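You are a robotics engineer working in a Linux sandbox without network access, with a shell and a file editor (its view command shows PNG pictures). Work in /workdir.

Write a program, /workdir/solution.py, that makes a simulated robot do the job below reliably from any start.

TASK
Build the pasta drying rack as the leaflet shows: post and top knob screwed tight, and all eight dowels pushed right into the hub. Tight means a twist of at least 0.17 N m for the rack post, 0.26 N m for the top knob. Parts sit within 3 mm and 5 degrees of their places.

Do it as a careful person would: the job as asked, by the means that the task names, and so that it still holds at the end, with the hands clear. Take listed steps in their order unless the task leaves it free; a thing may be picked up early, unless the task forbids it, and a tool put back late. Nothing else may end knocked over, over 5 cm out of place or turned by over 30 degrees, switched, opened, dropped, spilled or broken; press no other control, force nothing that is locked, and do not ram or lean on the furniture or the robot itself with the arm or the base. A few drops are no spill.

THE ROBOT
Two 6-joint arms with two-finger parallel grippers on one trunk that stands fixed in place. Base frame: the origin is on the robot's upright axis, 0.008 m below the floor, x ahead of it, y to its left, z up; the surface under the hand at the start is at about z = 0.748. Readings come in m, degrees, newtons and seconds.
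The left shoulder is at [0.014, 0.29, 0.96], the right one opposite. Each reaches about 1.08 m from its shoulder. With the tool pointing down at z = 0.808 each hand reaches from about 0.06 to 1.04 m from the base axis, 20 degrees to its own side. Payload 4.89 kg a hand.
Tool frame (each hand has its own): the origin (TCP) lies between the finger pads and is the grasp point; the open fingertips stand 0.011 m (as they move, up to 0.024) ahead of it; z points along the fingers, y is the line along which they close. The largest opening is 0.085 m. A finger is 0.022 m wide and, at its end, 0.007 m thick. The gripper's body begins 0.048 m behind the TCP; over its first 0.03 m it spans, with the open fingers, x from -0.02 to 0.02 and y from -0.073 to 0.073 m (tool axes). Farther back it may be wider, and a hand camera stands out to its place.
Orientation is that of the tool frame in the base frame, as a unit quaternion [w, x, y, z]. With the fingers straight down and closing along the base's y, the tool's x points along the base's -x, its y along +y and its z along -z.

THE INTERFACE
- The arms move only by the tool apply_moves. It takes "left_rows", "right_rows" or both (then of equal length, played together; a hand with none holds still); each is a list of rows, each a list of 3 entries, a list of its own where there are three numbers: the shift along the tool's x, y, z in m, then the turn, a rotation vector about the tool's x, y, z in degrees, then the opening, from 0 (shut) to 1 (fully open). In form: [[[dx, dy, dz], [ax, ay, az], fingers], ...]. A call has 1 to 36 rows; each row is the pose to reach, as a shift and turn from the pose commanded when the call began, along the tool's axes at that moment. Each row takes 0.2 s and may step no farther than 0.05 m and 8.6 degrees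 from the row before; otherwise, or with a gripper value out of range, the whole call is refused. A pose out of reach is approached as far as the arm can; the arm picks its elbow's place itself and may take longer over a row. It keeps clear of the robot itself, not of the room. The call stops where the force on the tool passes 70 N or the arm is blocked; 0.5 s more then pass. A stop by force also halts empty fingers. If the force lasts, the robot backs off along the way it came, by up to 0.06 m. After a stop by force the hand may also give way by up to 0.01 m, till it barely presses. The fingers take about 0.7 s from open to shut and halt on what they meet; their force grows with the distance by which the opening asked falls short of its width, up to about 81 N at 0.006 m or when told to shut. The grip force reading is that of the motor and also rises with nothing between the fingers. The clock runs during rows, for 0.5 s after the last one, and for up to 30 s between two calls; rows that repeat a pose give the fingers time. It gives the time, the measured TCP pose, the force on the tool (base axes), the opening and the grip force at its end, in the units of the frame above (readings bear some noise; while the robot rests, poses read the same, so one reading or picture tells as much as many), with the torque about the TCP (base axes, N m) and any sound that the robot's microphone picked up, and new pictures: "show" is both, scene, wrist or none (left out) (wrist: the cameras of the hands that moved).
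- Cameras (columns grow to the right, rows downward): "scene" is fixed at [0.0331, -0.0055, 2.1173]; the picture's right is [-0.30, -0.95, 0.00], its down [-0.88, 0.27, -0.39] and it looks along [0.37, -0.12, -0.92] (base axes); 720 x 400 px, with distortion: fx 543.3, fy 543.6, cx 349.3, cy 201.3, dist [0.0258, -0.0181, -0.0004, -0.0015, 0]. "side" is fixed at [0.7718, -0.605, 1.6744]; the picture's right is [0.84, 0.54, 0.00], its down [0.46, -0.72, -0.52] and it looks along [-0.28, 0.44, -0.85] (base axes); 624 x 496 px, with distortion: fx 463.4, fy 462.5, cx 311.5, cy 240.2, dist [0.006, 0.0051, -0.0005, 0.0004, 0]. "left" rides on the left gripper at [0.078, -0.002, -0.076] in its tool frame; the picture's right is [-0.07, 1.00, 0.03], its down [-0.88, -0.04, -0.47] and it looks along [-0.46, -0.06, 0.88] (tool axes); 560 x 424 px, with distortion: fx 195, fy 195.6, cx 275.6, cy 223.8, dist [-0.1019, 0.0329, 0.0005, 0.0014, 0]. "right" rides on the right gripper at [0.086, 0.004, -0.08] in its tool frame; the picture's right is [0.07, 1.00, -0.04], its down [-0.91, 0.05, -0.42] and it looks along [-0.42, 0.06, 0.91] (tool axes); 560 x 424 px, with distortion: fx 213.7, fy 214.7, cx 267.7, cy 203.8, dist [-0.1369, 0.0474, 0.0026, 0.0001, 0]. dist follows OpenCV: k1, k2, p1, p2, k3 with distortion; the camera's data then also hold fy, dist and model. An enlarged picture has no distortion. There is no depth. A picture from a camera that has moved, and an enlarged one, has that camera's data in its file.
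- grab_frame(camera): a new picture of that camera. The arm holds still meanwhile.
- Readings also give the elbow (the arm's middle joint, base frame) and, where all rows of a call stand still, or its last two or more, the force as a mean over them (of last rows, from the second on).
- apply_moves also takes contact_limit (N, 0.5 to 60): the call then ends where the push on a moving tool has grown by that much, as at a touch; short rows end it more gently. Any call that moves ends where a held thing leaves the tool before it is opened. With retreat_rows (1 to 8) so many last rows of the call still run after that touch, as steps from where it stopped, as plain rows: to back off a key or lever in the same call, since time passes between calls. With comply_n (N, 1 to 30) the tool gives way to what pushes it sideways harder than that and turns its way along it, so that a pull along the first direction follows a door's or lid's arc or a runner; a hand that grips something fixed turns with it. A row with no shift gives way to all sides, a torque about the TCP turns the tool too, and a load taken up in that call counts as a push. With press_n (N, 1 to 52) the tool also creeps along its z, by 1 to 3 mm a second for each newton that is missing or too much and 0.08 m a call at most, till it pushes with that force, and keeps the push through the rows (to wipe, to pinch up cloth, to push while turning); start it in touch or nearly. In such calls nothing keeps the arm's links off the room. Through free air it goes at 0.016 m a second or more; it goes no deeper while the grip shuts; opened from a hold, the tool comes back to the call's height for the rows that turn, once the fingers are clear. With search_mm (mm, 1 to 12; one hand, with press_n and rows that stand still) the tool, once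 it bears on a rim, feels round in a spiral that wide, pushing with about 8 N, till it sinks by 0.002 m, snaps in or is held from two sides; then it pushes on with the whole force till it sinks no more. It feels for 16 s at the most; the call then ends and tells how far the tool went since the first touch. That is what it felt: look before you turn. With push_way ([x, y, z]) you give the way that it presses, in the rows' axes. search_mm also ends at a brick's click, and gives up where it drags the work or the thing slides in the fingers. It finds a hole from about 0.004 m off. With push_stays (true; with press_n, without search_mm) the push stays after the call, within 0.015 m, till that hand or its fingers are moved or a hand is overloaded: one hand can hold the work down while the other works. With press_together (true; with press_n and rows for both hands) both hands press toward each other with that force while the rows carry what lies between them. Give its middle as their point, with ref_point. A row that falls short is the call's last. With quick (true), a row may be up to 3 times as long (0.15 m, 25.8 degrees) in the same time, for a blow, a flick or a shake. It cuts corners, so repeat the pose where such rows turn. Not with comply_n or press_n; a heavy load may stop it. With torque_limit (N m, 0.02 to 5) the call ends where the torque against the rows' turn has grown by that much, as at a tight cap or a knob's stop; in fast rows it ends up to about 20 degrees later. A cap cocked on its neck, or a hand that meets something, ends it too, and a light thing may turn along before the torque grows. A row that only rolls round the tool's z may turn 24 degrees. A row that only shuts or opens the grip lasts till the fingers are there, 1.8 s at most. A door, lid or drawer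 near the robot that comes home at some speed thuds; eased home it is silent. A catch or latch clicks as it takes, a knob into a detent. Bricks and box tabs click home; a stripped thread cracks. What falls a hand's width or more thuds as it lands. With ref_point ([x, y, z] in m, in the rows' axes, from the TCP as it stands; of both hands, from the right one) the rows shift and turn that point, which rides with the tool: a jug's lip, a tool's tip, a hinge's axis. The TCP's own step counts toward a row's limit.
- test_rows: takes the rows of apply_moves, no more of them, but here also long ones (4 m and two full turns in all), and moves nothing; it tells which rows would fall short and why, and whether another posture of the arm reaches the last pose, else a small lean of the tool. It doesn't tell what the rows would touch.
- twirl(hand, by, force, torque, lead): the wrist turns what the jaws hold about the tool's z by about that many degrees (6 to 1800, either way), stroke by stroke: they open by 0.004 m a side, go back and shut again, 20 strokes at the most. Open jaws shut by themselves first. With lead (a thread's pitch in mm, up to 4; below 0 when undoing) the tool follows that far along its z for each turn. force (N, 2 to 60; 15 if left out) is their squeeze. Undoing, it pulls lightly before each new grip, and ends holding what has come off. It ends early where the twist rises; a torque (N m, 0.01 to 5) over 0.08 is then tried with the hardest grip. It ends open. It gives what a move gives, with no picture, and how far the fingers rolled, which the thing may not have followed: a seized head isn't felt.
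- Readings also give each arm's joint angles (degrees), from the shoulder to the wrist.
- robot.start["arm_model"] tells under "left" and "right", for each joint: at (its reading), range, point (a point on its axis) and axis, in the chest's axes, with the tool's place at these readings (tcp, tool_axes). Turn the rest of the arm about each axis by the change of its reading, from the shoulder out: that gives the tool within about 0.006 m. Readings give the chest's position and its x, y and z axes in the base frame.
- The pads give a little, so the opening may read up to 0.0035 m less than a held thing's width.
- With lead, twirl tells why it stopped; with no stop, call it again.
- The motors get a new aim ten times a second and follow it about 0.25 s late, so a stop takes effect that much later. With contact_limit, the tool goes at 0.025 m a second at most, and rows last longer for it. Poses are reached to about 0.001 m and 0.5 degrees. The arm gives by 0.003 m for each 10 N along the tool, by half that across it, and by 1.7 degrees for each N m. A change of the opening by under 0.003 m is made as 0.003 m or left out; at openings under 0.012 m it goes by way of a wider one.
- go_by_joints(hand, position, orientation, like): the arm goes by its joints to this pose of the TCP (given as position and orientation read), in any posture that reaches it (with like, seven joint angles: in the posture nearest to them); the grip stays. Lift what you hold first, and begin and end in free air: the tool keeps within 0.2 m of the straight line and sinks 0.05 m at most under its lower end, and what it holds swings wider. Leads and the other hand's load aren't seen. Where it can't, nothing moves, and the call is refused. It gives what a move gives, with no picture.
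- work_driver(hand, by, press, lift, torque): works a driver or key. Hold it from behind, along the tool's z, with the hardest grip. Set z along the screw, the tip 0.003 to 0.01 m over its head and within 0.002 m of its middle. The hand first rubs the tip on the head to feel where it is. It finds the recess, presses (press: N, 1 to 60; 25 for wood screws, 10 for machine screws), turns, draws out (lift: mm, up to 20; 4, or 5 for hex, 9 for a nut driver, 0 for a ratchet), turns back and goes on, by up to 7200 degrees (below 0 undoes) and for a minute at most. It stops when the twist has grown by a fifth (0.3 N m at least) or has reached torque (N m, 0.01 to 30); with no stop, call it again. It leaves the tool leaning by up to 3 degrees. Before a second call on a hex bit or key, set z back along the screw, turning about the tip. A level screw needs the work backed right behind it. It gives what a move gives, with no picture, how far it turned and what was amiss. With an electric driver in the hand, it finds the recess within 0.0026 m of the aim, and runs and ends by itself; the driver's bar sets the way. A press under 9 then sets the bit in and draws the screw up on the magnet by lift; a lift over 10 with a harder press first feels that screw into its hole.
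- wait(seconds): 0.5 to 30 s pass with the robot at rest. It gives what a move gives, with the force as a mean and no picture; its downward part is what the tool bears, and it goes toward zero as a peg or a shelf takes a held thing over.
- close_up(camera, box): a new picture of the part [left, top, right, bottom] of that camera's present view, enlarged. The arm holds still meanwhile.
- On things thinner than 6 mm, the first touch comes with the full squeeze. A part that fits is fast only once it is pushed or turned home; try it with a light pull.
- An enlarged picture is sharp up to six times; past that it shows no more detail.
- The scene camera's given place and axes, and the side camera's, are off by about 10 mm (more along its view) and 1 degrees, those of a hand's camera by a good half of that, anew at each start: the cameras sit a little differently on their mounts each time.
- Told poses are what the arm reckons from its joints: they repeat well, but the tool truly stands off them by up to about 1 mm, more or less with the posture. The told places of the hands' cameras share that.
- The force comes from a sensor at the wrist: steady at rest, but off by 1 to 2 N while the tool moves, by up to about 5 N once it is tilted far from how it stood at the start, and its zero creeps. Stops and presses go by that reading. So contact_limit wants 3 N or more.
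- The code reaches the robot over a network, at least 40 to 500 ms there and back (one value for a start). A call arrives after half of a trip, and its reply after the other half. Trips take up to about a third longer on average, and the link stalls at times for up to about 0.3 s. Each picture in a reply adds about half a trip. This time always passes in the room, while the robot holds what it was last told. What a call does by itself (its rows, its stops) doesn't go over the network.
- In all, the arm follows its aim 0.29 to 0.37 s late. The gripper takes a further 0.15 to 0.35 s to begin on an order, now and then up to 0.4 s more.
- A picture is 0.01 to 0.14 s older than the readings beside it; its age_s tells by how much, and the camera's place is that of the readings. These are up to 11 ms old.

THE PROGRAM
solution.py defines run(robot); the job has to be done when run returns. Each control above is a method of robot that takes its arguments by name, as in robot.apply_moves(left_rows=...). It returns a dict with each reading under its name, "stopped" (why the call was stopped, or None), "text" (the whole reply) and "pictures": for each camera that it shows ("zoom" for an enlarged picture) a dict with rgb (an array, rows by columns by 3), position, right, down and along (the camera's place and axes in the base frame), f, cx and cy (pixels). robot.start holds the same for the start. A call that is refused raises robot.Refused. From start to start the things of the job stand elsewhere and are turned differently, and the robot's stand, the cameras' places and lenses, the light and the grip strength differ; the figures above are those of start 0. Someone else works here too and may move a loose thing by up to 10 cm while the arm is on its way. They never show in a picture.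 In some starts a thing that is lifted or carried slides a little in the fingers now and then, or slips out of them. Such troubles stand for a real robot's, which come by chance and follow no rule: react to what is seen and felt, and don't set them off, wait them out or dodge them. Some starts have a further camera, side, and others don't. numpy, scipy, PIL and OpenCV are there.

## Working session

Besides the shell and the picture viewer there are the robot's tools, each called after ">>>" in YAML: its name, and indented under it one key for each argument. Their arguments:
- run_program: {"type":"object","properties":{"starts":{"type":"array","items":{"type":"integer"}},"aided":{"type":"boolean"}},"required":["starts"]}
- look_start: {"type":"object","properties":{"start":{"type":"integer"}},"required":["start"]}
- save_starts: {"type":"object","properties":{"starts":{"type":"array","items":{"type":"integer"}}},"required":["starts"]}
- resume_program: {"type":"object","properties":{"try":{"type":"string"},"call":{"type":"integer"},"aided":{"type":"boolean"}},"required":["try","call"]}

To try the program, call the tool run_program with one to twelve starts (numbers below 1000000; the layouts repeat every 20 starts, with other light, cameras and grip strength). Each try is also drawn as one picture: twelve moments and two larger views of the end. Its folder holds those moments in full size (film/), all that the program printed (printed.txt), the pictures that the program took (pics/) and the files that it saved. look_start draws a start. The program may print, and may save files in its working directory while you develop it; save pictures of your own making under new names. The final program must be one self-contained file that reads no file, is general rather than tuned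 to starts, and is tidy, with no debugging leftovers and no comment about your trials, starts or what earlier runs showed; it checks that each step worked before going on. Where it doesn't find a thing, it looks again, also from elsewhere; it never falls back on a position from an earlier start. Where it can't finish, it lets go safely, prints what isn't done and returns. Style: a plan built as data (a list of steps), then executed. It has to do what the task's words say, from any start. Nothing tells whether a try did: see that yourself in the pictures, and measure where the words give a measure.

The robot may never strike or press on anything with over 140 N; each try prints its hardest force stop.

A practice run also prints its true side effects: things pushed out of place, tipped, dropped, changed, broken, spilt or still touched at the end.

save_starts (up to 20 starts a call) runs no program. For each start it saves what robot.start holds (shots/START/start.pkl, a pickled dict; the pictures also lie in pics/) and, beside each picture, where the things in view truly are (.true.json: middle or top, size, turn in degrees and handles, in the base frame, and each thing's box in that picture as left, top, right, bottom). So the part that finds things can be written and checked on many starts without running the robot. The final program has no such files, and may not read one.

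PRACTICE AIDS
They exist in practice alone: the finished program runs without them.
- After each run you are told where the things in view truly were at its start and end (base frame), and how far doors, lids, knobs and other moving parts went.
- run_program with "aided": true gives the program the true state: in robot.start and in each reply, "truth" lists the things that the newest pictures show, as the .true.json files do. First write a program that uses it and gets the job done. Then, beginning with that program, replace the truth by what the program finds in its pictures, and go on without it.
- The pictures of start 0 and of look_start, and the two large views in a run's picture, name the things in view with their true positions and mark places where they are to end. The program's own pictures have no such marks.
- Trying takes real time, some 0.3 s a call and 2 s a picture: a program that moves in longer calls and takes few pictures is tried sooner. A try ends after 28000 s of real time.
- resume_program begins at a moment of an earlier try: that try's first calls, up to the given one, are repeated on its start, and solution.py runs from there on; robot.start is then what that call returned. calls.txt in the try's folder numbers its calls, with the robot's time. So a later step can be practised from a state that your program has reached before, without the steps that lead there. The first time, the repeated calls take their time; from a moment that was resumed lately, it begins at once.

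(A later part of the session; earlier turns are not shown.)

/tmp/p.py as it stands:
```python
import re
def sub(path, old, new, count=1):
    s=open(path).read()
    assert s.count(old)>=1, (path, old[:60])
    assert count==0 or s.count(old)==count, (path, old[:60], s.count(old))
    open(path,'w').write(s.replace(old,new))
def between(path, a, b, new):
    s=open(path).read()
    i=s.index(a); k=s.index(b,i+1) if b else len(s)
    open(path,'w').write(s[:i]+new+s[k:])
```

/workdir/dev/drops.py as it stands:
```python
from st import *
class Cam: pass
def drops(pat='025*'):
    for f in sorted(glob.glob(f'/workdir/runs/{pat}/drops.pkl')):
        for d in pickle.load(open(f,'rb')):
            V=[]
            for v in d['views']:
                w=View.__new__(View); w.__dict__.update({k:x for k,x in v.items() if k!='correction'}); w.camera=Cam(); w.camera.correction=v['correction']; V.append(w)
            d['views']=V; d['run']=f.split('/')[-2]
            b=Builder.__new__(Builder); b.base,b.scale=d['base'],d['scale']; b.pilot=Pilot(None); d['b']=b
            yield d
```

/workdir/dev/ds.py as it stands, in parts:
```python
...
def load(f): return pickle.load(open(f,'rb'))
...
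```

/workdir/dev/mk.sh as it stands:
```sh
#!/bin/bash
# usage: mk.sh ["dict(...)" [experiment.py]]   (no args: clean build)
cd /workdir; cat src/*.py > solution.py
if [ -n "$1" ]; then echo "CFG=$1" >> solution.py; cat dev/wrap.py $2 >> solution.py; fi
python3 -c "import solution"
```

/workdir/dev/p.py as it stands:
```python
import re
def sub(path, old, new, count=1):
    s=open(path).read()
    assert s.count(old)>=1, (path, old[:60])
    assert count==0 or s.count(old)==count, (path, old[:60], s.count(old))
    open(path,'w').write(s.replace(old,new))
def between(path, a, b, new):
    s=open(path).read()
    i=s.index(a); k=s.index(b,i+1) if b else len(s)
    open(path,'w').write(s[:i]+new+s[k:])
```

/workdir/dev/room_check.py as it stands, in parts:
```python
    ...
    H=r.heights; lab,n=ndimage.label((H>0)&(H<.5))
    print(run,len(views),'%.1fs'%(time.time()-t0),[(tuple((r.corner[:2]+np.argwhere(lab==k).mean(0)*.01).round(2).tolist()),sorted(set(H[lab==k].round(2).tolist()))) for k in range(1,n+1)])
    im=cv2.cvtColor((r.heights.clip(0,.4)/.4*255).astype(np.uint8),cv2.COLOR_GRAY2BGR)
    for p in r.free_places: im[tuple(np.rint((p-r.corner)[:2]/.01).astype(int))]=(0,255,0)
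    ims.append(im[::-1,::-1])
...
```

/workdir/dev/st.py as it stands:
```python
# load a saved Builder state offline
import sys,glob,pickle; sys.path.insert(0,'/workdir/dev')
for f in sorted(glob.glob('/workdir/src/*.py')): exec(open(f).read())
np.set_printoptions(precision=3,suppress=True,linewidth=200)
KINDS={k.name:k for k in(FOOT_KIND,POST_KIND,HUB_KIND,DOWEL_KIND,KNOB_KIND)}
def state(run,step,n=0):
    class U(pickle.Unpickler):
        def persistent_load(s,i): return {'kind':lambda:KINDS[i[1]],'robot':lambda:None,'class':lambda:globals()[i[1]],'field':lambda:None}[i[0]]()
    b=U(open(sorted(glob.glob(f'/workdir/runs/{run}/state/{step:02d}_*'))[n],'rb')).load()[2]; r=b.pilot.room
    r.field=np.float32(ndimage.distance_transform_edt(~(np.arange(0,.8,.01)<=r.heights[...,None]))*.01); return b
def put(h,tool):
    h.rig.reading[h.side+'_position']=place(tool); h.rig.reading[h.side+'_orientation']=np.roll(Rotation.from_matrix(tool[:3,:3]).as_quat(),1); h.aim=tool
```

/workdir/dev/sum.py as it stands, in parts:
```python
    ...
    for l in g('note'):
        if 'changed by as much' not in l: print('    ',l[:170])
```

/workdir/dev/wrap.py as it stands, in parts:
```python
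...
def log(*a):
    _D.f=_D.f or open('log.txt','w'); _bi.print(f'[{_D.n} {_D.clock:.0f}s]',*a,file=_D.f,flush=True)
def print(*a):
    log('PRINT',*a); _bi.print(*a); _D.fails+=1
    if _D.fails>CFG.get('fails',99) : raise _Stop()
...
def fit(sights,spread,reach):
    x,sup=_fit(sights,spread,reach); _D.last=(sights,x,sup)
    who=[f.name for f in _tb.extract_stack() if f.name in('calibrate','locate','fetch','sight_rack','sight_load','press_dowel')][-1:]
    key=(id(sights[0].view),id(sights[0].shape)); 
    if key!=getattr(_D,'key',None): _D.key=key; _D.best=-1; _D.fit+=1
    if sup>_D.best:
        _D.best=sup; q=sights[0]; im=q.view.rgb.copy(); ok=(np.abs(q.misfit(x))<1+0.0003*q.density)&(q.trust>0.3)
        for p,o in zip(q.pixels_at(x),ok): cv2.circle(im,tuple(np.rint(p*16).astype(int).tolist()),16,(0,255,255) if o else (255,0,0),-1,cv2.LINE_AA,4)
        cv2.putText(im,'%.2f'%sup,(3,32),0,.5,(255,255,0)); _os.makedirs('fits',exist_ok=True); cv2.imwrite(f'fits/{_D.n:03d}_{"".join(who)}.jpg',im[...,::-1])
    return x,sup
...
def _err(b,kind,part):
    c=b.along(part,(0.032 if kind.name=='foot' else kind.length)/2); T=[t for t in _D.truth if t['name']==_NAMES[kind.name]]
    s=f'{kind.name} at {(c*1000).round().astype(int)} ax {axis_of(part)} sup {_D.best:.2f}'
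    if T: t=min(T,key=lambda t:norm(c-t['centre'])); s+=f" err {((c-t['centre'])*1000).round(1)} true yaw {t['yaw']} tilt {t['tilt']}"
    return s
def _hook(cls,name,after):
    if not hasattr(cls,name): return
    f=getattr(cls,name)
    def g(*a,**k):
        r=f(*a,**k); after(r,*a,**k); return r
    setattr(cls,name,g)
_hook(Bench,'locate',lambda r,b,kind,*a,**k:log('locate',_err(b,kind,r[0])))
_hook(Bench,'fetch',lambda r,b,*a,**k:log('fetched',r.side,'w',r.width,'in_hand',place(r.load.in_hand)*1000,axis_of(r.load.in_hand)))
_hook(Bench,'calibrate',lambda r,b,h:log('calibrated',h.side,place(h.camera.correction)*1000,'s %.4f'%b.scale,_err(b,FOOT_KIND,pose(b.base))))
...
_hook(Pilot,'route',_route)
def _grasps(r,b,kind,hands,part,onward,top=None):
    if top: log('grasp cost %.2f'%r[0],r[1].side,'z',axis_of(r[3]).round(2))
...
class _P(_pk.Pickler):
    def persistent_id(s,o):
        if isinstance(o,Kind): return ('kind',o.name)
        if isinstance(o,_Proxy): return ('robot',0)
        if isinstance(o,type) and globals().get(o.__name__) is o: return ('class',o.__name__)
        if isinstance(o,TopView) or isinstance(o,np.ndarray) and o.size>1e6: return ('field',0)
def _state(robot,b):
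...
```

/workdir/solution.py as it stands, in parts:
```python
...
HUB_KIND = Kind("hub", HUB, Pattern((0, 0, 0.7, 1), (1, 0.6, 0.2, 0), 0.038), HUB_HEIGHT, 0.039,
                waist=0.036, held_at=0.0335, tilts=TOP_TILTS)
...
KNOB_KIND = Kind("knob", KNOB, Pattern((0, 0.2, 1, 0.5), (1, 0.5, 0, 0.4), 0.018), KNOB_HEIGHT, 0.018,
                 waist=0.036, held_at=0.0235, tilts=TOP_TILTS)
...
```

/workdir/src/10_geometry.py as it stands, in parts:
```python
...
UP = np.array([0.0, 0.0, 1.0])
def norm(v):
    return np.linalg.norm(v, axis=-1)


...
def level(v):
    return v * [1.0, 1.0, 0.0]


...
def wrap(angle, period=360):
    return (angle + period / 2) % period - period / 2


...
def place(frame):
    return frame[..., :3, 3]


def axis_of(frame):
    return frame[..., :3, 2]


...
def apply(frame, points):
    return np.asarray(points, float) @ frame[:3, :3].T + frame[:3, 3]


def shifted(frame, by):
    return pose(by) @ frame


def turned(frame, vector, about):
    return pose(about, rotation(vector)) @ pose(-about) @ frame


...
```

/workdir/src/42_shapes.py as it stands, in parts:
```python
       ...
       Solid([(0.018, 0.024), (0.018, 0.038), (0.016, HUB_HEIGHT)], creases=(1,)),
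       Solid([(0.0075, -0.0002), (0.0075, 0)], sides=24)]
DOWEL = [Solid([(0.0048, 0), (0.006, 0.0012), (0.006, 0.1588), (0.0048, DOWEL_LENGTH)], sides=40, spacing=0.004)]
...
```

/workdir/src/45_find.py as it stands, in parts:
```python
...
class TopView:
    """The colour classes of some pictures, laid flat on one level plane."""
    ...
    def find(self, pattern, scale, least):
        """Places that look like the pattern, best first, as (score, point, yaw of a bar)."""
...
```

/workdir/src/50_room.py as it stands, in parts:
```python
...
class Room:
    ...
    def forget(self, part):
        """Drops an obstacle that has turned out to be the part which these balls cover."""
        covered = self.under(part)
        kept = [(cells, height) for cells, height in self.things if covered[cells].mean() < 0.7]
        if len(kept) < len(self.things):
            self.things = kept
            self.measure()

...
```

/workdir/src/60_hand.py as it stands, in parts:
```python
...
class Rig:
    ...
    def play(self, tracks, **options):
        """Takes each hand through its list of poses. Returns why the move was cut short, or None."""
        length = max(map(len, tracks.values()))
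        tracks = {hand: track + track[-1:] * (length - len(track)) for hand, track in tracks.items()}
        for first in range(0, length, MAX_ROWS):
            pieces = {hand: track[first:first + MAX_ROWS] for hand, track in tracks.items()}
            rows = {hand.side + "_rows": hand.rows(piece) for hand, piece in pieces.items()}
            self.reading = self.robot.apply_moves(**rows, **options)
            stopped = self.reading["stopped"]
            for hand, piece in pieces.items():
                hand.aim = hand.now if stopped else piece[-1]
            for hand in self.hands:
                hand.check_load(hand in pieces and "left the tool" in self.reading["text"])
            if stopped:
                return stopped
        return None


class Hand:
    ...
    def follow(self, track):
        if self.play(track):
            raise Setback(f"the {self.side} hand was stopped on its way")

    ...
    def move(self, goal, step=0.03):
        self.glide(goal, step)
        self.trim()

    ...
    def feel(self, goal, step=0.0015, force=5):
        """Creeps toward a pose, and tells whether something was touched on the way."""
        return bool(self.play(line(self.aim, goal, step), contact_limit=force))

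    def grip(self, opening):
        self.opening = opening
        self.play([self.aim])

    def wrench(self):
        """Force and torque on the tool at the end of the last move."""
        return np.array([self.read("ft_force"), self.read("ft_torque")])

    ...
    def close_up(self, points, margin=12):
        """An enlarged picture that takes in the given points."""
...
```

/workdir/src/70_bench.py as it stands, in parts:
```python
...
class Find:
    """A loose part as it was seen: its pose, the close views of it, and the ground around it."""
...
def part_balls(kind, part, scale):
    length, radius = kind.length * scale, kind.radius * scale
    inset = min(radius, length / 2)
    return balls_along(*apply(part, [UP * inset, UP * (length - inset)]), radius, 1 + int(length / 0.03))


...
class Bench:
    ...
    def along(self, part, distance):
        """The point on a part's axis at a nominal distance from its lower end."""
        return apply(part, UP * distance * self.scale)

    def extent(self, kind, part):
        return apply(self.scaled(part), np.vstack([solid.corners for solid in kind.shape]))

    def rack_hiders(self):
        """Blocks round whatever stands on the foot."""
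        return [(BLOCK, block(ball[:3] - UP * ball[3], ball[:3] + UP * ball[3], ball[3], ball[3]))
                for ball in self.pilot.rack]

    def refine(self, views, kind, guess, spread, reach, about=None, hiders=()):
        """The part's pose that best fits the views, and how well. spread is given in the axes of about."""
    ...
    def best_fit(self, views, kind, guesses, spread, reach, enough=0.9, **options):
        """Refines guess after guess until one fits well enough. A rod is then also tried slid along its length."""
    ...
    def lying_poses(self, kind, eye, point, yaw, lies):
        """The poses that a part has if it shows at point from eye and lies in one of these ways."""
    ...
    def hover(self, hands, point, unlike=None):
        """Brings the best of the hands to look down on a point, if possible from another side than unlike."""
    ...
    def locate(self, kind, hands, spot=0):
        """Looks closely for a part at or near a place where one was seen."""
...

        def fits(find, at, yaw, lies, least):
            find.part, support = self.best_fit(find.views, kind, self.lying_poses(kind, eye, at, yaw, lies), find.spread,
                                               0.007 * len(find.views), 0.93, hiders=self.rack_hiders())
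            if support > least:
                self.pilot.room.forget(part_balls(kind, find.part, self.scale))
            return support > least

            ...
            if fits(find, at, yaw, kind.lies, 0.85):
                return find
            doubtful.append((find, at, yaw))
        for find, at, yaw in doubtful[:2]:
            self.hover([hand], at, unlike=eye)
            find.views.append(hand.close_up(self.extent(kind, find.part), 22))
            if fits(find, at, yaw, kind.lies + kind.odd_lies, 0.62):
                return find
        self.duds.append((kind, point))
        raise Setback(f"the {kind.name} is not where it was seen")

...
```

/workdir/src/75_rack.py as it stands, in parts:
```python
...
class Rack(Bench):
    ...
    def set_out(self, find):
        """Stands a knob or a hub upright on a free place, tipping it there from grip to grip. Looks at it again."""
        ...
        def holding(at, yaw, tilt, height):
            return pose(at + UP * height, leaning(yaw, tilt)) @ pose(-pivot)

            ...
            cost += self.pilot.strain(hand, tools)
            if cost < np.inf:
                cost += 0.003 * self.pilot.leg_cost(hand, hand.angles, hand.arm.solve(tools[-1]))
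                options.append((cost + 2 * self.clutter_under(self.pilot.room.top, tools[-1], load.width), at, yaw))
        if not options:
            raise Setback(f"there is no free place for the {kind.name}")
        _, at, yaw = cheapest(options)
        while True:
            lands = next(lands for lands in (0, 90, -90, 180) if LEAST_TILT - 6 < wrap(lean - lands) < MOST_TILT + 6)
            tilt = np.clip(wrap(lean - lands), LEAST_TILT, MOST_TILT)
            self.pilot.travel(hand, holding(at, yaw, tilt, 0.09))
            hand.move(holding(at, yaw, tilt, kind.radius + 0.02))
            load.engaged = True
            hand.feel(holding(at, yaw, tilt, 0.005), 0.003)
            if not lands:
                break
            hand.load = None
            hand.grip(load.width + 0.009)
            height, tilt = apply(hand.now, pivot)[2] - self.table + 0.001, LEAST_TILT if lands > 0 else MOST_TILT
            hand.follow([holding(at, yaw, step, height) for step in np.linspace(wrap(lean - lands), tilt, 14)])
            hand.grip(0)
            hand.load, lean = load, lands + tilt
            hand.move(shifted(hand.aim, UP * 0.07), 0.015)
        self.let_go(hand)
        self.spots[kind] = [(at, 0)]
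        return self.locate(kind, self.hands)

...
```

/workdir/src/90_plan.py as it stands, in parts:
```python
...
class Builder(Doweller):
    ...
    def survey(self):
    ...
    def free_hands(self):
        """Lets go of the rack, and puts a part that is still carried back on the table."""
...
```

```bash
cd /workdir && cat > dev/t.py <<'E'
from p import *
f='src/75_rack.py'
sub(f,"            load.engaged = True\n            hand.feel(holding","            hand.feel(holding")
sub(f,"LEAST_TILT - 6 < wrap(lean - lands) < MOST_TILT + 6","LEAST_TILT - 12 < wrap(lean - lands) < MOST_TILT + 12")
between(f,"            height, tilt = apply(hand.now","            hand.move(shifted(hand.aim, UP * 0.07), 0.015)\n        self.let_go",'''            height, far = apply(hand.now, pivot)[2] - self.table + 0.001, LEAST_TILT if lands > 0 else MOST_TILT
            hand.follow([holding(at, yaw, step, height) for step in np.linspace(tilt, far, 14)])
            hand.grip(0)
            hand.load, lean = load, lands + far
''')
f='dev/wrap.py'
sub(f,"_err(b,kind,r[0])))\n_hook(Bench,'fetch'","_err(b,kind,r.part),len(r.views)))\n_hook(Bench,'take'")
sub(f,"'locate','fetch',","'locate','take',")
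between(f,"def _grasps","_KINDS=","""def _grasps(r,b,find,*a):
    if find.top: log('grasp cost %.2f'%r[0],r[1].side,'z',axis_of(r[3]).round(2))
_hook(Bench,'best_grasp',_grasps); _hook(Bench,'grasp_by_middle',_grasps)
_hook(Builder,'hold_foot',lambda r,b,h:log('hold_foot',r is not None,axis_of(h.now),h.wrench()[0]))
""")
sub(f,"if isinstance(o,TopView) or isinstance(o,np.ndarray) and o.size>1e6:","if isinstance(o,View) or isinstance(o,np.ndarray) and (o.size>1e6 or o.shape==(424,560)):")
E
python3 dev/t.py; cat > dev/drop_check.py <<'E'
from drops import *
import time
bad=0
for d in drops():
    b=d['b']; kind=KINDS[d['kind']]; wide,c1,c2=d['views']; t=d['truth']; p=np.array(t['centre'])
    if kind.rod and t['tilt']==90 and abs(p[2]-b.table-.0235)<.002 and len(sys.argv)<2: continue
    point=level(p)+UP*(b.table+.024); eye=place(wide.eye); top=TopView([wide],point,0.17+kind.length/2,0.002)
    found=sorted(top.find(kind.pattern,b.scale,0.3),key=lambda s:norm(s[1]-point))
    out=f"{d['run'][-3:]} {kind.name} z{(p[2]-b.table)*1000:.0f} t{t['tilt']} "
    if not found: print(out,'NONE'); continue
    sc,at,yaw=found[0]; out+=f'sc {sc:.2f} d{norm(at-point)*1000:.0f} '
    for V,lies in(([c1],kind.lies),([c1,c2],kind.lies+kind.odd_lies)):
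        t0=time.time(); find=Find(kind,None,V)
        part,sup=b.best_fit(V,kind,b.lying_poses(kind,eye,at,yaw,lies),find.spread,.007*len(V),.93)
        out+=f'| {sup:.2f} e{((b.along(part,kind.length/2)-p)*1000).round().astype(int)} t{np.degrees(np.arccos(np.clip(part[2,2],-1,1))):.0f} {time.time()-t0:.0f}s '
    if kind is KNOB_KIND: out+=str([round(b.refine([c1],kind,g,Find(kind,None).spread,.007)[1],2) for g in b.lying_poses(kind,eye,at,yaw,kind.lies)])
    print(out,flush=True)
E
cd dev; python3 drop_check.py
```

```text
102 knob z16 t0 sc 0.96 d1 | 0.92 e[1 0 1] t0 0s | 0.85 e[1 0 2] t1 1s [0.2, 0.92]
102 knob z16 t180 sc 0.89 d1 | 0.90 e[1 0 1] t180 0s | 0.89 e[0 0 2] t179 1s [0.9, 0.67]
103 knob z17 t180 sc 0.64 d3 | 0.86 e[0 0 0] t180 0s | 0.87 e[0 0 0] t180 1s [0.86, 0.75]
103 hub z20 t0 sc 0.74 d0 | 0.94 e[0 0 0] t0 0s | 0.93 e[0 0 0] t0 0s 
103 hub z41 t0 sc 0.59 d4 | 0.90 e[  1   0 -16] t180 1s | 0.90 e[  0   0 -15] t180 18s 
103 dowel z6 t90 sc 0.56 d8 | 0.77 e[ 0 -1  0] t89 0s | 0.76 e[ 0 -1  0] t90 1s 
103 dowel z23 t103 sc 0.76 d7 | 0.98 e[  0  -1 -15] t93 0s | 0.90 e[0 0 0] t103 1s 
103 dowel z6 t90 sc 0.63 d2 | 0.75 e[ 0  0 -1] t90 0s | 0.74 e[0 0 0] t90 1s 
103 post z15 t90 sc 0.84 d26 | 0.99 e[0 0 0] t90 0s | 0.98 e[0 0 0] t90 0s 
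104 knob z40 t0 sc 0.45 d13 | 1.00 e[0 0 1] t0 0s | 0.83 e[0 0 0] t0 3s [0.19, 0.26, 0.23, 1.0]
104 hub z20 t0 sc 0.88 d4 | 0.91 e[0 1 1] t0 0s | 0.91 e[  0   1 -16] t180 9s 
104 hub z25 t147 sc 0.58 d6 | 0.27 e[ 3 -5 -4] t180 0s | 0.91 e[-1  0  1] t147 9s 
104 dowel z6 t90 sc 0.91 d9 | 1.00 e[0 0 1] t91 0s | 1.00 e[0 1 1] t91 0s 
104 dowel z29 t90 sc 0.53 d3 | 1.00 e[ 0  0 -1] t89 0s | 1.00 e[1 1 1] t90 0s 
104 dowel z6 t90 sc 0.81 d3 | 0.99 e[1 0 0] t92 0s | 0.96 e[0 0 0] t90 0s 
104 dowel z24 t81 sc 0.86 d6 | 1.00 e[3 2 2] t88 0s | 1.00 e[1 0 0] t82 0s 
104 post z15 t90 sc 0.68 d12 | 0.97 e[0 0 1] t91 0s | 0.98 e[0 1 1] t90 0s 
116 hub z20 t0 sc 0.81 d0 | 0.96 e[1 0 1] t0 0s | 0.90 e[0 0 1] t0 9s 
116 hub z42 t0 sc 0.60 d2 | 0.91 e[  1   0 -17] t180 1s | 0.90 e[  0   0 -15] t180 18s 
```

```bash
cd /workdir && cat > dev/t.py <<'E'
from p import *
sub('src/42_shapes.py','(0.0075, 0)], sides=24)','(0.0075, 0)], sides=80)')
f='src/70_bench.py'
between(f,'''
        def fits(find, at, yaw''','''        self.duds.append((kind, point))''','''        undisturbed = self.overviews == 1
        for _, at, yaw in found[:3]:
            find, seen_from = Find(kind, None, [], top), None
            outline = np.vstack([self.extent(kind, guess) for guess in self.lying_poses(kind, eye, at, yaw, kind.lies)])
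            for lies, least in ((kind.lies, 0.8 if undisturbed else 1), (kind.lies + kind.odd_lies, 0.62)):
                self.hover([hand], at, seen_from)
                find.views.append(hand.close_up(outline, 12 + 8 * len(find.views)))
                find.part, support = self.best_fit(find.views, kind, self.lying_poses(kind, eye, at, yaw, lies), find.spread,
                                                   0.007 * len(find.views), 0.93 if kind.rod else 0.82,
                                                   hiders=self.rack_hiders())
                if support > least:
                    self.pilot.room.forget(part_balls(kind, find.part, self.scale))
                    return find
                seen_from = place(find.views[0].eye)
''')
sub('dev/drop_check.py',',.93)',',.93 if kind.rod else .82)')
E
python3 dev/t.py; cd dev; python3 drop_check.py | grep -v "dowel\|post"; grep -h "] locate" ../runs/02[23]*/log.txt | sed 's/.*locate \([a-z]*\).* sup \([0-9.]*\).*/\1 \2/' | sort | awk '{a[$1]=a[$1]" "$2} END{for(k in a) print k,substr(a[k],1,60)}'
```

```text
102 knob z16 t0 sc 0.96 d1 | 0.92 e[1 0 1] t0 0s | 0.83 e[1 0 2] t1 0s [0.2, 0.92]
102 knob z16 t180 sc 0.89 d1 | 0.90 e[1 0 1] t180 0s | 0.89 e[0 0 2] t179 0s [0.9, 0.67]
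103 knob z17 t180 sc 0.64 d3 | 0.86 e[0 0 0] t180 0s | 0.87 e[0 0 0] t180 0s [0.86, 0.75]
103 hub z20 t0 sc 0.74 d0 | 0.94 e[0 0 0] t0 0s | 0.93 e[0 0 0] t0 0s 
103 hub z41 t0 sc 0.59 d4 | 0.86 e[0 0 1] t0 0s | 0.86 e[0 0 1] t0 0s 
104 knob z40 t0 sc 0.45 d13 | 1.00 e[0 0 1] t0 0s | 0.83 e[0 0 0] t0 0s [0.19, 0.26, 0.23, 1.0]
104 hub z20 t0 sc 0.88 d4 | 0.91 e[0 1 1] t0 0s | 0.88 e[0 1 1] t0 0s 
104 hub z25 t147 sc 0.58 d6 | 0.28 e[-1 -8 -4] t180 0s | 0.81 e[-1  0  1] t147 10s 
116 hub z20 t0 sc 0.81 d0 | 0.96 e[1 0 1] t0 0s | 0.90 e[0 0 1] t0 0s 
116 hub z42 t0 sc 0.60 d2 | 0.90 e[0 0 1] t0 0s | 0.88 e[0 0 1] t0 0s 
dowel  0.92 0.96 0.97 0.98 0.98 0.99 0.99 0.99 0.99 0.99 0.99 0.99
hub  0.89 0.89 0.92 0.92 0.93 0.93 0.93 0.93 0.96
knob  0.80 0.84 0.84 0.85 0.86 0.87 0.94 0.95 0.96 0.98 0.98 0.99
post  0.98 0.99 0.99 0.99 0.99 0.99 1.00 1.00 1.00
```

```bash
cd /workdir && cat > dev/e_upset.py <<'E'
def experiment(b,robot):
    b.survey(); b.overviews=2
    for kind in (KNOB_KIND,HUB_KIND):
        try:
            find=b.locate(kind,b.hands)
            for pretend in (180,90):
                log('PRETEND',kind.name,pretend)
                find.part=turned(find.part,find.part[:3,0]*pretend,b.along(find.part,kind.length/2))
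                bf=b.best_fit
                def once(views,kind,guesses,*a,**k): del b.best_fit; return guesses[0],1
                b.best_fit=once
                find=b.set_out(find)
                for _ in range(3):
                    if find.upset: log('RIGHTING'); find=b.set_out(find)
        except Setback as e: log('ERR',e); b.free_hands()
E
dev/mk.sh "dict(fails=6)" dev/e_upset.py; cd dev; sed -i 's/r.corner\[:2\]/r.ground[0,0,:2]/; s/p-r.corner/p-r.ground[0,0]/' room_check.py; python3 room_check.py 023_start110 023_start105 023_start107 023_start113 | cut -c1-330
```

```text
023_start110 10 11.7s [((0.97, -0.89), [0.29]), ((0.74, 0.92), [0.29]), ((0.66, -0.31), [0.29]), ((1.01, 0.22), [0.29]), ((1.16, -0.26), [0.29]), ((1.11, -0.46), [0.29])]
023_start105 9 11.3s [((0.76, -0.89), [0.29]), ((0.8, 0.93), [0.29]), ((0.89, -0.11), [0.29]), ((0.95, 0.24), [0.29])]
023_start107 9 11.8s [((0.92, -0.83), [0.29]), ((0.71, 0.99), [0.29]), ((0.76, -0.28), [0.29]), ((0.93, 0.41), [0.29])]
023_start113 9 11.3s [((0.98, -0.92), [0.29]), ((0.8, 0.9), [0.29]), ((1.1, 0.29), [0.29]), ((1.14, -0.07), [0.29])]
```

>>> run_program:
  starts: [110,103,104]
  aided: true

```text
start 110: the program ran to its end; ended at 156 s after 71 calls; force stops 0; side effects: none; picture: runs/026_start110/film.png
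truly, at the start (base frame, m): marble foot middle [0.795, -0.014, 0.751], turned 5.0 degrees; rack hub middle [0.652, 0.093, 0.755], turned -123.0 degrees; drying dowel middle [0.663, 0.409, 0.759], turned -109.0 degrees; drying dowel middle [0.652, 0.37, 0.759], turned -109.0 degrees; drying dowel middle [0.642, 0.331, 0.759], turned -109.0 degrees; drying dowel middle [0.624, 0.294, 0.759], turned -109.0 degrees; drying dowel middle [0.862, -0.264, 0.759], turned -92.0 degrees; drying dowel middle [0.863, -0.303, 0.759], turned -92.0 degrees; drying dowel middle [0.856, -0.345, 0.759], turned -92.0 degrees; drying dowel middle [0.857, -0.385, 0.759], turned -92.0 degrees; rack post middle [0.591, -0.063, 0.767], turned -163.0 degrees; top knob middle [0.767, -0.178, 0.752], turned -80.0 degrees; dowel cradle middle [0.646, 0.35, 0.747], turned -109.0 degrees; tumbler middle [0.64, -0.296, 0.782], turned 93.0 degrees; leaflet middle [0.986, 0.213, 0.879], turned -85.0 degrees; dowel cradle middle [0.86, -0.324, 0.747], turned -92.0 degrees
truly, at the end (base frame, m): marble foot middle [0.795, -0.014, 0.751], turned 5.0 degrees; rack hub middle [0.67, 0.178, 0.755], turned -124.0 degrees; drying dowel middle [0.663, 0.409, 0.759], turned -109.0 degrees; drying dowel middle [0.652, 0.37, 0.759], turned -109.0 degrees; drying dowel middle [0.642, 0.331, 0.759], turned -109.0 degrees; drying dowel middle [0.624, 0.294, 0.759], turned -109.0 degrees; drying dowel middle [0.862, -0.264, 0.759], turned -92.0 degrees; drying dowel middle [0.863, -0.303, 0.759], turned -92.0 degrees; drying dowel middle [0.856, -0.345, 0.759], turned -92.0 degrees; drying dowel middle [0.857, -0.385, 0.759], turned -92.0 degrees; rack post middle [0.591, -0.063, 0.767], turned -163.0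 degrees; top knob middle [0.467, 0.246, 0.752], turned 148.0 degrees

start 103: the program ran to its end; ended at 169 s after 78 calls; force stops 0; side effects: none; picture: runs/026_start103/film.png
truly, at the start (base frame, m): marble foot middle [0.682, 0.086, 0.755], turned 96.0 degrees; rack hub middle [0.654, 0.261, 0.759], turned -96.0 degrees; drying dowel middle [0.606, 0.478, 0.763], turned -97.0 degrees; drying dowel middle [0.603, 0.435, 0.763], turned -97.0 degrees; drying dowel middle [0.601, 0.393, 0.763], turned -97.0 degrees; drying dowel middle [0.589, 0.351, 0.763], turned -97.0 degrees; drying dowel middle [0.524, -0.193, 0.763], turned -65.0 degrees; drying dowel middle [0.544, -0.229, 0.763], turned -65.0 degrees; drying dowel middle [0.557, -0.272, 0.763], turned -65.0 degrees; drying dowel middle [0.577, -0.308, 0.763], turned -65.0 degrees; rack post middle [0.496, 0.044, 0.771], turned -146.0 degrees; top knob middle [0.659, -0.141, 0.756], turned -59.0 degrees; dowel cradle middle [0.551, -0.251, 0.75], turned -65.0 degrees; chilli oil bottle middle [0.475, -0.469, 0.839], turned 80.0 degrees; dowel cradle middle [0.601, 0.414, 0.75], turned -97.0 degrees; post cradle middle [0.482, 0.064, 0.754], turned 34.0 degrees
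truly, at the end (base frame, m): marble foot middle [0.682, 0.086, 0.755], turned 96.0 degrees; rack hub middle [0.42, 0.307, 0.775], turned 180.0 degrees; drying dowel middle [0.606, 0.478, 0.763], turned -97.0 degrees; drying dowel middle [0.603, 0.435, 0.763], turned -97.0 degrees; drying dowel middle [0.601, 0.393, 0.763], turned -97.0 degrees; drying dowel middle [0.589, 0.351, 0.763], turned -97.0 degrees; drying dowel middle [0.524, -0.193, 0.763], turned -65.0 degrees; drying dowel middle [0.544, -0.229, 0.763], turned -65.0 degrees; drying dowel middle [0.557, -0.272, 0.763], turned -65.0 degrees; drying dowel middle [0.577, -0.308, 0.763], turned -65.0 degrees; rack post middle [0.496, 0.044, 0.771], turned -146.0 degrees; top knob middle [0.709, -0.059, 0.756], turned -56.0 degrees; chilli oil bottle middle [0.475, -0.469, 0.839], turned 80.0 degrees

start 104: the program ran to its end; ended at 455 s after 189 calls; force stops 0; side effects: none; picture: runs/026_start104/film.png
truly, at the start (base frame, m): marble foot middle [0.731, 0.085, 0.755], turned -178.0 degrees; rack hub middle [0.777, 0.263, 0.759], turned 91.0 degrees; drying dowel middle [0.513, 0.382, 0.763], turned -80.0 degrees; drying dowel middle [0.524, 0.339, 0.763], turned -80.0 degrees; drying dowel middle [0.535, 0.295, 0.763], turned -80.0 degrees; drying dowel middle [0.536, 0.25, 0.763], turned -80.0 degrees; drying dowel middle [0.748, -0.154, 0.763], turned -62.0 degrees; drying dowel middle [0.771, -0.19, 0.763], turned -62.0 degrees; drying dowel middle [0.787, -0.234, 0.763], turned -62.0 degrees; drying dowel middle [0.81, -0.272, 0.763], turned -62.0 degrees; rack post middle [0.549, 0.07, 0.772], turned -156.0 degrees; top knob middle [0.867, 0.032, 0.756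], turned 67.0 degrees; post cradle middle [0.537, 0.093, 0.754], turned 25.0 degrees; dowel cradle middle [0.528, 0.316, 0.75], turned -80.0 degrees; dowel cradle middle [0.779, -0.212, 0.75], turned -62.0 degrees
truly, at the end (base frame, m): marble foot middle [0.731, 0.085, 0.755], turned -178.0 degrees; rack hub middle [0.613, 0.513, 0.759], turned 150.0 degrees; drying dowel middle [0.513, 0.382, 0.763], turned -80.0 degrees; drying dowel middle [0.524, 0.339, 0.763], turned -80.0 degrees; drying dowel middle [0.535, 0.295, 0.763], turned -80.0 degrees; drying dowel middle [0.536, 0.25, 0.763], turned -80.0 degrees; drying dowel middle [0.748, -0.154, 0.763], turned -62.0 degrees; drying dowel middle [0.771, -0.19, 0.763], turned -62.0 degrees; drying dowel middle [0.787, -0.234, 0.763], turned -62.0 degrees; drying dowel middle [0.81, -0.272, 0.763], turned -62.0 degrees; rack post middle [0.549, 0.07, 0.772], turned -156.0 degrees; top knob middle [0.661, -0.349, 0.756], turned 4.0 degrees
```

```bash
cd /workdir && cat > dev/lg.sh <<'E'
#!/bin/bash
# lg.sh run from to [width]
awk -v a=$2 -v b=$3 '{if(substr($1,1,1)=="[") n=substr($1,2)+0; if(n>=a&&n<=b)print}' /workdir/runs/$1/log.txt | grep -v "changed by as much" | sed 's/, / /g; s/  */ /g; s/np.float64//g; s/ [0-9]*s\]/]/; s/ ax \[[^]]*\]//; s/ true yaw [-0-9.]*//; s/\[ /[/g' | cut -c1-${4:-170}
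E
for s in 110 103 104; do dev/lg.sh 026_start$s 37 200 120; echo; done
```

```text
[40] locate knob at [767 -179 752] sup 1.00 err [-0.2 -0.6 0.5] tilt 0 2
[40] PRETEND knob 180
[40] grasp cost 0.79 right z [0.27 -0.72 -0.64]
[46] fetched right w 0.0331 in_hand [12.002 0. 4.885] [-0.754 -0. 0.657]
[55] note ['heard: thud' 'stopped in row 22 (right hand): the held thing left the tool; the commanded pose is now the me
[55] ERR the knob slipped out of the right hand
[63] locate hub at [652 93 755] sup 0.86 err [0.3 -0.1 -0.4] tilt 0 2
[63] PRETEND hub 180
[63] grasp cost 0.07 left z [0. -0. -1.]
[68] ERR the fingers did not close on the hub
[71] END real 131

[40] locate knob at [658 -142 757] sup 0.98 err [-1.3 -0.6 1. ] tilt 0 2
[40] PRETEND knob 180
[40] grasp cost 0.07 right z [0. 0. -1.]
[45] ERR the fingers did not close on the knob
[53] locate hub at [654 261 759] sup 0.90 err [0.1 0.4 -0.3] tilt 0 2
[53] PRETEND hub 180
[53] grasp cost 0.08 left z [0. -0. -1.]
[61] fetched left w 0.0716 in_hand [0.537 0. -12.591] [-0.004 -0. 1. ]
[75] note ['stopped in row 5 (left hand): the held thing left the tool; the commanded pose is now the measured one']
[75] ERR the hub slipped out of the left hand
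[78] END real 144

[40] locate knob at [867 33 756] sup 0.85 err [-0.3 1. 0.1] tilt 0 2
[40] PRETEND knob 180
[40] grasp cost 0.21 right z [0.29 0.18 -0.94]
[46] fetched right w 0.0364 in_hand [-5.925 0. -1.634] [0.339 0. 0.941]
[70] locate knob at [661 -348 757] sup 0.90 err [0. 0.8 0.6] tilt 180 2
[70] RIGHTING
[70] grasp cost 0.06 right z [0. 0. -1.]
[78] fetched right w 0.0373 in_hand [0.121 0. -2.635] [-0.009 -0. 1. ]
[102] locate knob at [662 -347 756] sup 1.00 err [0.6 1.1 0.4] tilt 0 2
[102] PRETEND knob 90
[102] grasp cost 0.11 right z [-0. 0. -1.]
[108] fetched right w 0.0364 in_hand [-17.983 -0. 15.198] [1. 0. -0.003]
[125] locate knob at [661 -349 757] sup 0.85 err [0.3 0.9 -0.2] tilt 90 2
[125] RIGHTING
[125] grasp cost 0.09 right z [0. 0. -1.]
[132] fetched right w 0.0364 in_hand [17.765 0. 14.745] [-1. -0. -0.007]
[148] locate knob at [661 -348 757] sup 1.00 err [-0.2 1.1 0.8] tilt 0 2
[154] locate hub at [777 263 760] sup 0.90 err [-0.2 -0.2 0.9] tilt 0 2
[154] PRETEND hub 180
[154] grasp cost 0.19 left z [0.34 0.01 -0.94]
[160] fetched left w 0.0743 in_hand [-6.444 0. -12.46 ] [0.343 0. 0.939]
[184] locate hub at [691 490 760] sup 0.87 err [-0.2 -2.3 -0.3] tilt 177 2
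[184] RIGHTING
[184] grasp cost 0.08 left z [0. -0. -1.]
[186] ERR the hub has moved
[189] END real 350
```

View /workdir/runs/026_start103/film.png

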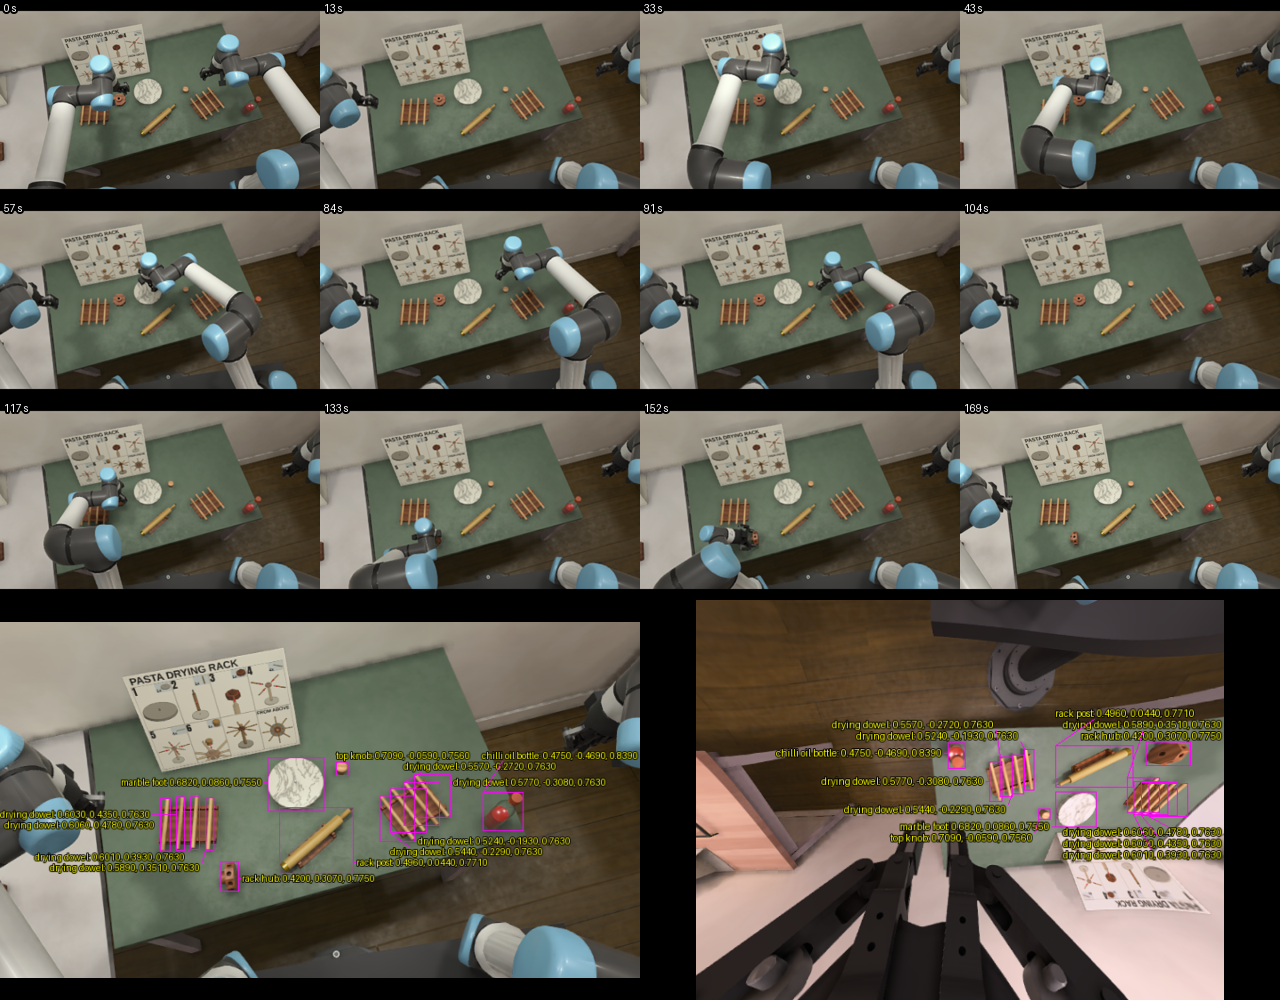

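```bash
cd /workdir && sed -n '61,76p' runs/026_start103/calls.txt | tr '\n' ';' | sed 's/apply_moves//g'; echo; sed -n '46,56p' runs/026_start110/calls.txt | tr '\n' ';'| sed 's/apply_moves//g'; ls runs/026_start103/film
```

```text
61 123.8 s ;62 128.0 s ;63 129.4 s ;64 133.1 s ;65 134.4 s ;66 138.0 s ;67 140.0 s ;68 142.0 s ;69 148.0 s ;70 149.4 s ;71 151.8 s ;72 153.3 s ;73 157.0 s ;74 159.0 s ;75 160.7 s ;76 162.7 s ;
46 99.4 s ;47 107.9 s ;48 109.8 s ;49 111.0 s ;50 113.6 s ;51 114.8 s ;52 118.3 s ;53 119.7 s ;54 121.6 s ;55 126.7 s ;56 128.1 s ;00_0s.png
01_13s.png
02_33s.png
03_43s.png
04_57s.png
05_84s.png
06_91s.png
07_104s.png
08_117s.png
09_133s.png
10_152s.png
11_169s.png
```

```bash
cd /workdir && cat > dev/peek.py <<'E'
import cv2,numpy as np
def run(robot):
    r=robot.start; h=H
    print({k:r[k] for k in r if k.startswith(h) and 'joint' not in k and 'elbow' not in k})
    g=robot.grab_frame(camera=h); print([(t['name'],t['centre'],t['tilt']) for t in g.get('truth',[]) if t['name'] in('rack hub','top knob')])
    ims=[cv2.resize(g['pictures'][h]['rgb'],(480,360))]
    for c in('scene','side'):
        try: p=robot.grab_frame(camera=c)['pictures'][c]
        except Exception: continue
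        d=np.array(r[h+'_position'])-p['position']; u=p['cx']+p['f']*(d@p['right'])/(d@p['along']); v=p['cy']+p['f']*(d@p['down'])/(d@p['along'])
        try: ims.append(cv2.resize(robot.close_up(camera=c,box=[int(max(u-60,0)),int(max(v-45,0)),int(u+60),int(v+45)])['pictures']['zoom']['rgb'],(480,360)))
        except Exception as e: print(e)
    cv2.imwrite('/workdir/viz/peek.png',np.hstack(ims)[...,::-1]); cv2.imwrite('peek.png',np.hstack(ims)[...,::-1])
E
(echo "H='left'"; cat dev/peek.py) > solution.py
```

```text
(no output)
```

>>> resume_program:
  try: "026_start103"
  call: 74
  aided: true

```text
start 103: the program ran to its end; ended at 160 s after 5 calls; force stops 0; side effects: rack hub is still touched; picture: runs/027_start103/film.png
truly, at the start (base frame, m): marble foot middle [0.682, 0.086, 0.755], turned 96.0 degrees; rack hub middle [0.654, 0.261, 0.759], turned -96.0 degrees; drying dowel middle [0.606, 0.478, 0.763], turned -97.0 degrees; drying dowel middle [0.603, 0.435, 0.763], turned -97.0 degrees; drying dowel middle [0.601, 0.393, 0.763], turned -97.0 degrees; drying dowel middle [0.589, 0.351, 0.763], turned -97.0 degrees; drying dowel middle [0.524, -0.193, 0.763], turned -65.0 degrees; drying dowel middle [0.544, -0.229, 0.763], turned -65.0 degrees; drying dowel middle [0.557, -0.272, 0.763], turned -65.0 degrees; drying dowel middle [0.577, -0.308, 0.763], turned -65.0 degrees; rack post middle [0.496, 0.044, 0.771], turned -146.0 degrees; top knob middle [0.659, -0.141, 0.756], turned -59.0 degrees; dowel cradle middle [0.551, -0.251, 0.75], turned -65.0 degrees; chilli oil bottle middle [0.475, -0.469, 0.839], turned 80.0 degrees; dowel cradle middle [0.601, 0.414, 0.75], turned -97.0 degrees; post cradle middle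 [0.482, 0.064, 0.754], turned 34.0 degrees
truly, at the end (base frame, m): marble foot middle [0.682, 0.086, 0.755], turned 96.0 degrees; rack hub middle [0.42, 0.306, 0.775], turned 180.0 degrees; drying dowel middle [0.606, 0.478, 0.763], turned -97.0 degrees; drying dowel middle [0.603, 0.435, 0.763], turned -97.0 degrees; drying dowel middle [0.601, 0.393, 0.763], turned -97.0 degrees; drying dowel middle [0.589, 0.351, 0.763], turned -97.0 degrees; drying dowel middle [0.524, -0.193, 0.763], turned -65.0 degrees; drying dowel middle [0.544, -0.229, 0.763], turned -65.0 degrees; drying dowel middle [0.557, -0.272, 0.763], turned -65.0 degrees; drying dowel middle [0.577, -0.308, 0.763], turned -65.0 degrees; rack post middle [0.496, 0.044, 0.771], turned -146.0 degrees; top knob middle [0.709, -0.059, 0.756], turned -56.0 degrees; dowel cradle middle [0.601, 0.414, 0.75], turned -97.0 degrees; post cradle middle [0.482, 0.064, 0.754], turned 34.0 degrees; chilli oil bottle middle [0.475, -0.469, 0.839], turned 80.0 degrees
{'left_position': [0.4202, 0.3039, 0.7841], 'left_orientation': [-0.3, 0.642, 0.638, 0.301], 'left_ft_force': [-1.7, 0.4, -3.1], 'left_mean force': [-1.6, 0.43, -2.86], 'left_ft_torque': [0.3, -0.12, -0.17], 'left_grip_width': 0.0716, 'left_gripper_force': 29.4}
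[('rack hub', [0.42, 0.306, 0.775], 90), ('top knob', [0.709, -0.059, 0.756], 0)]
```

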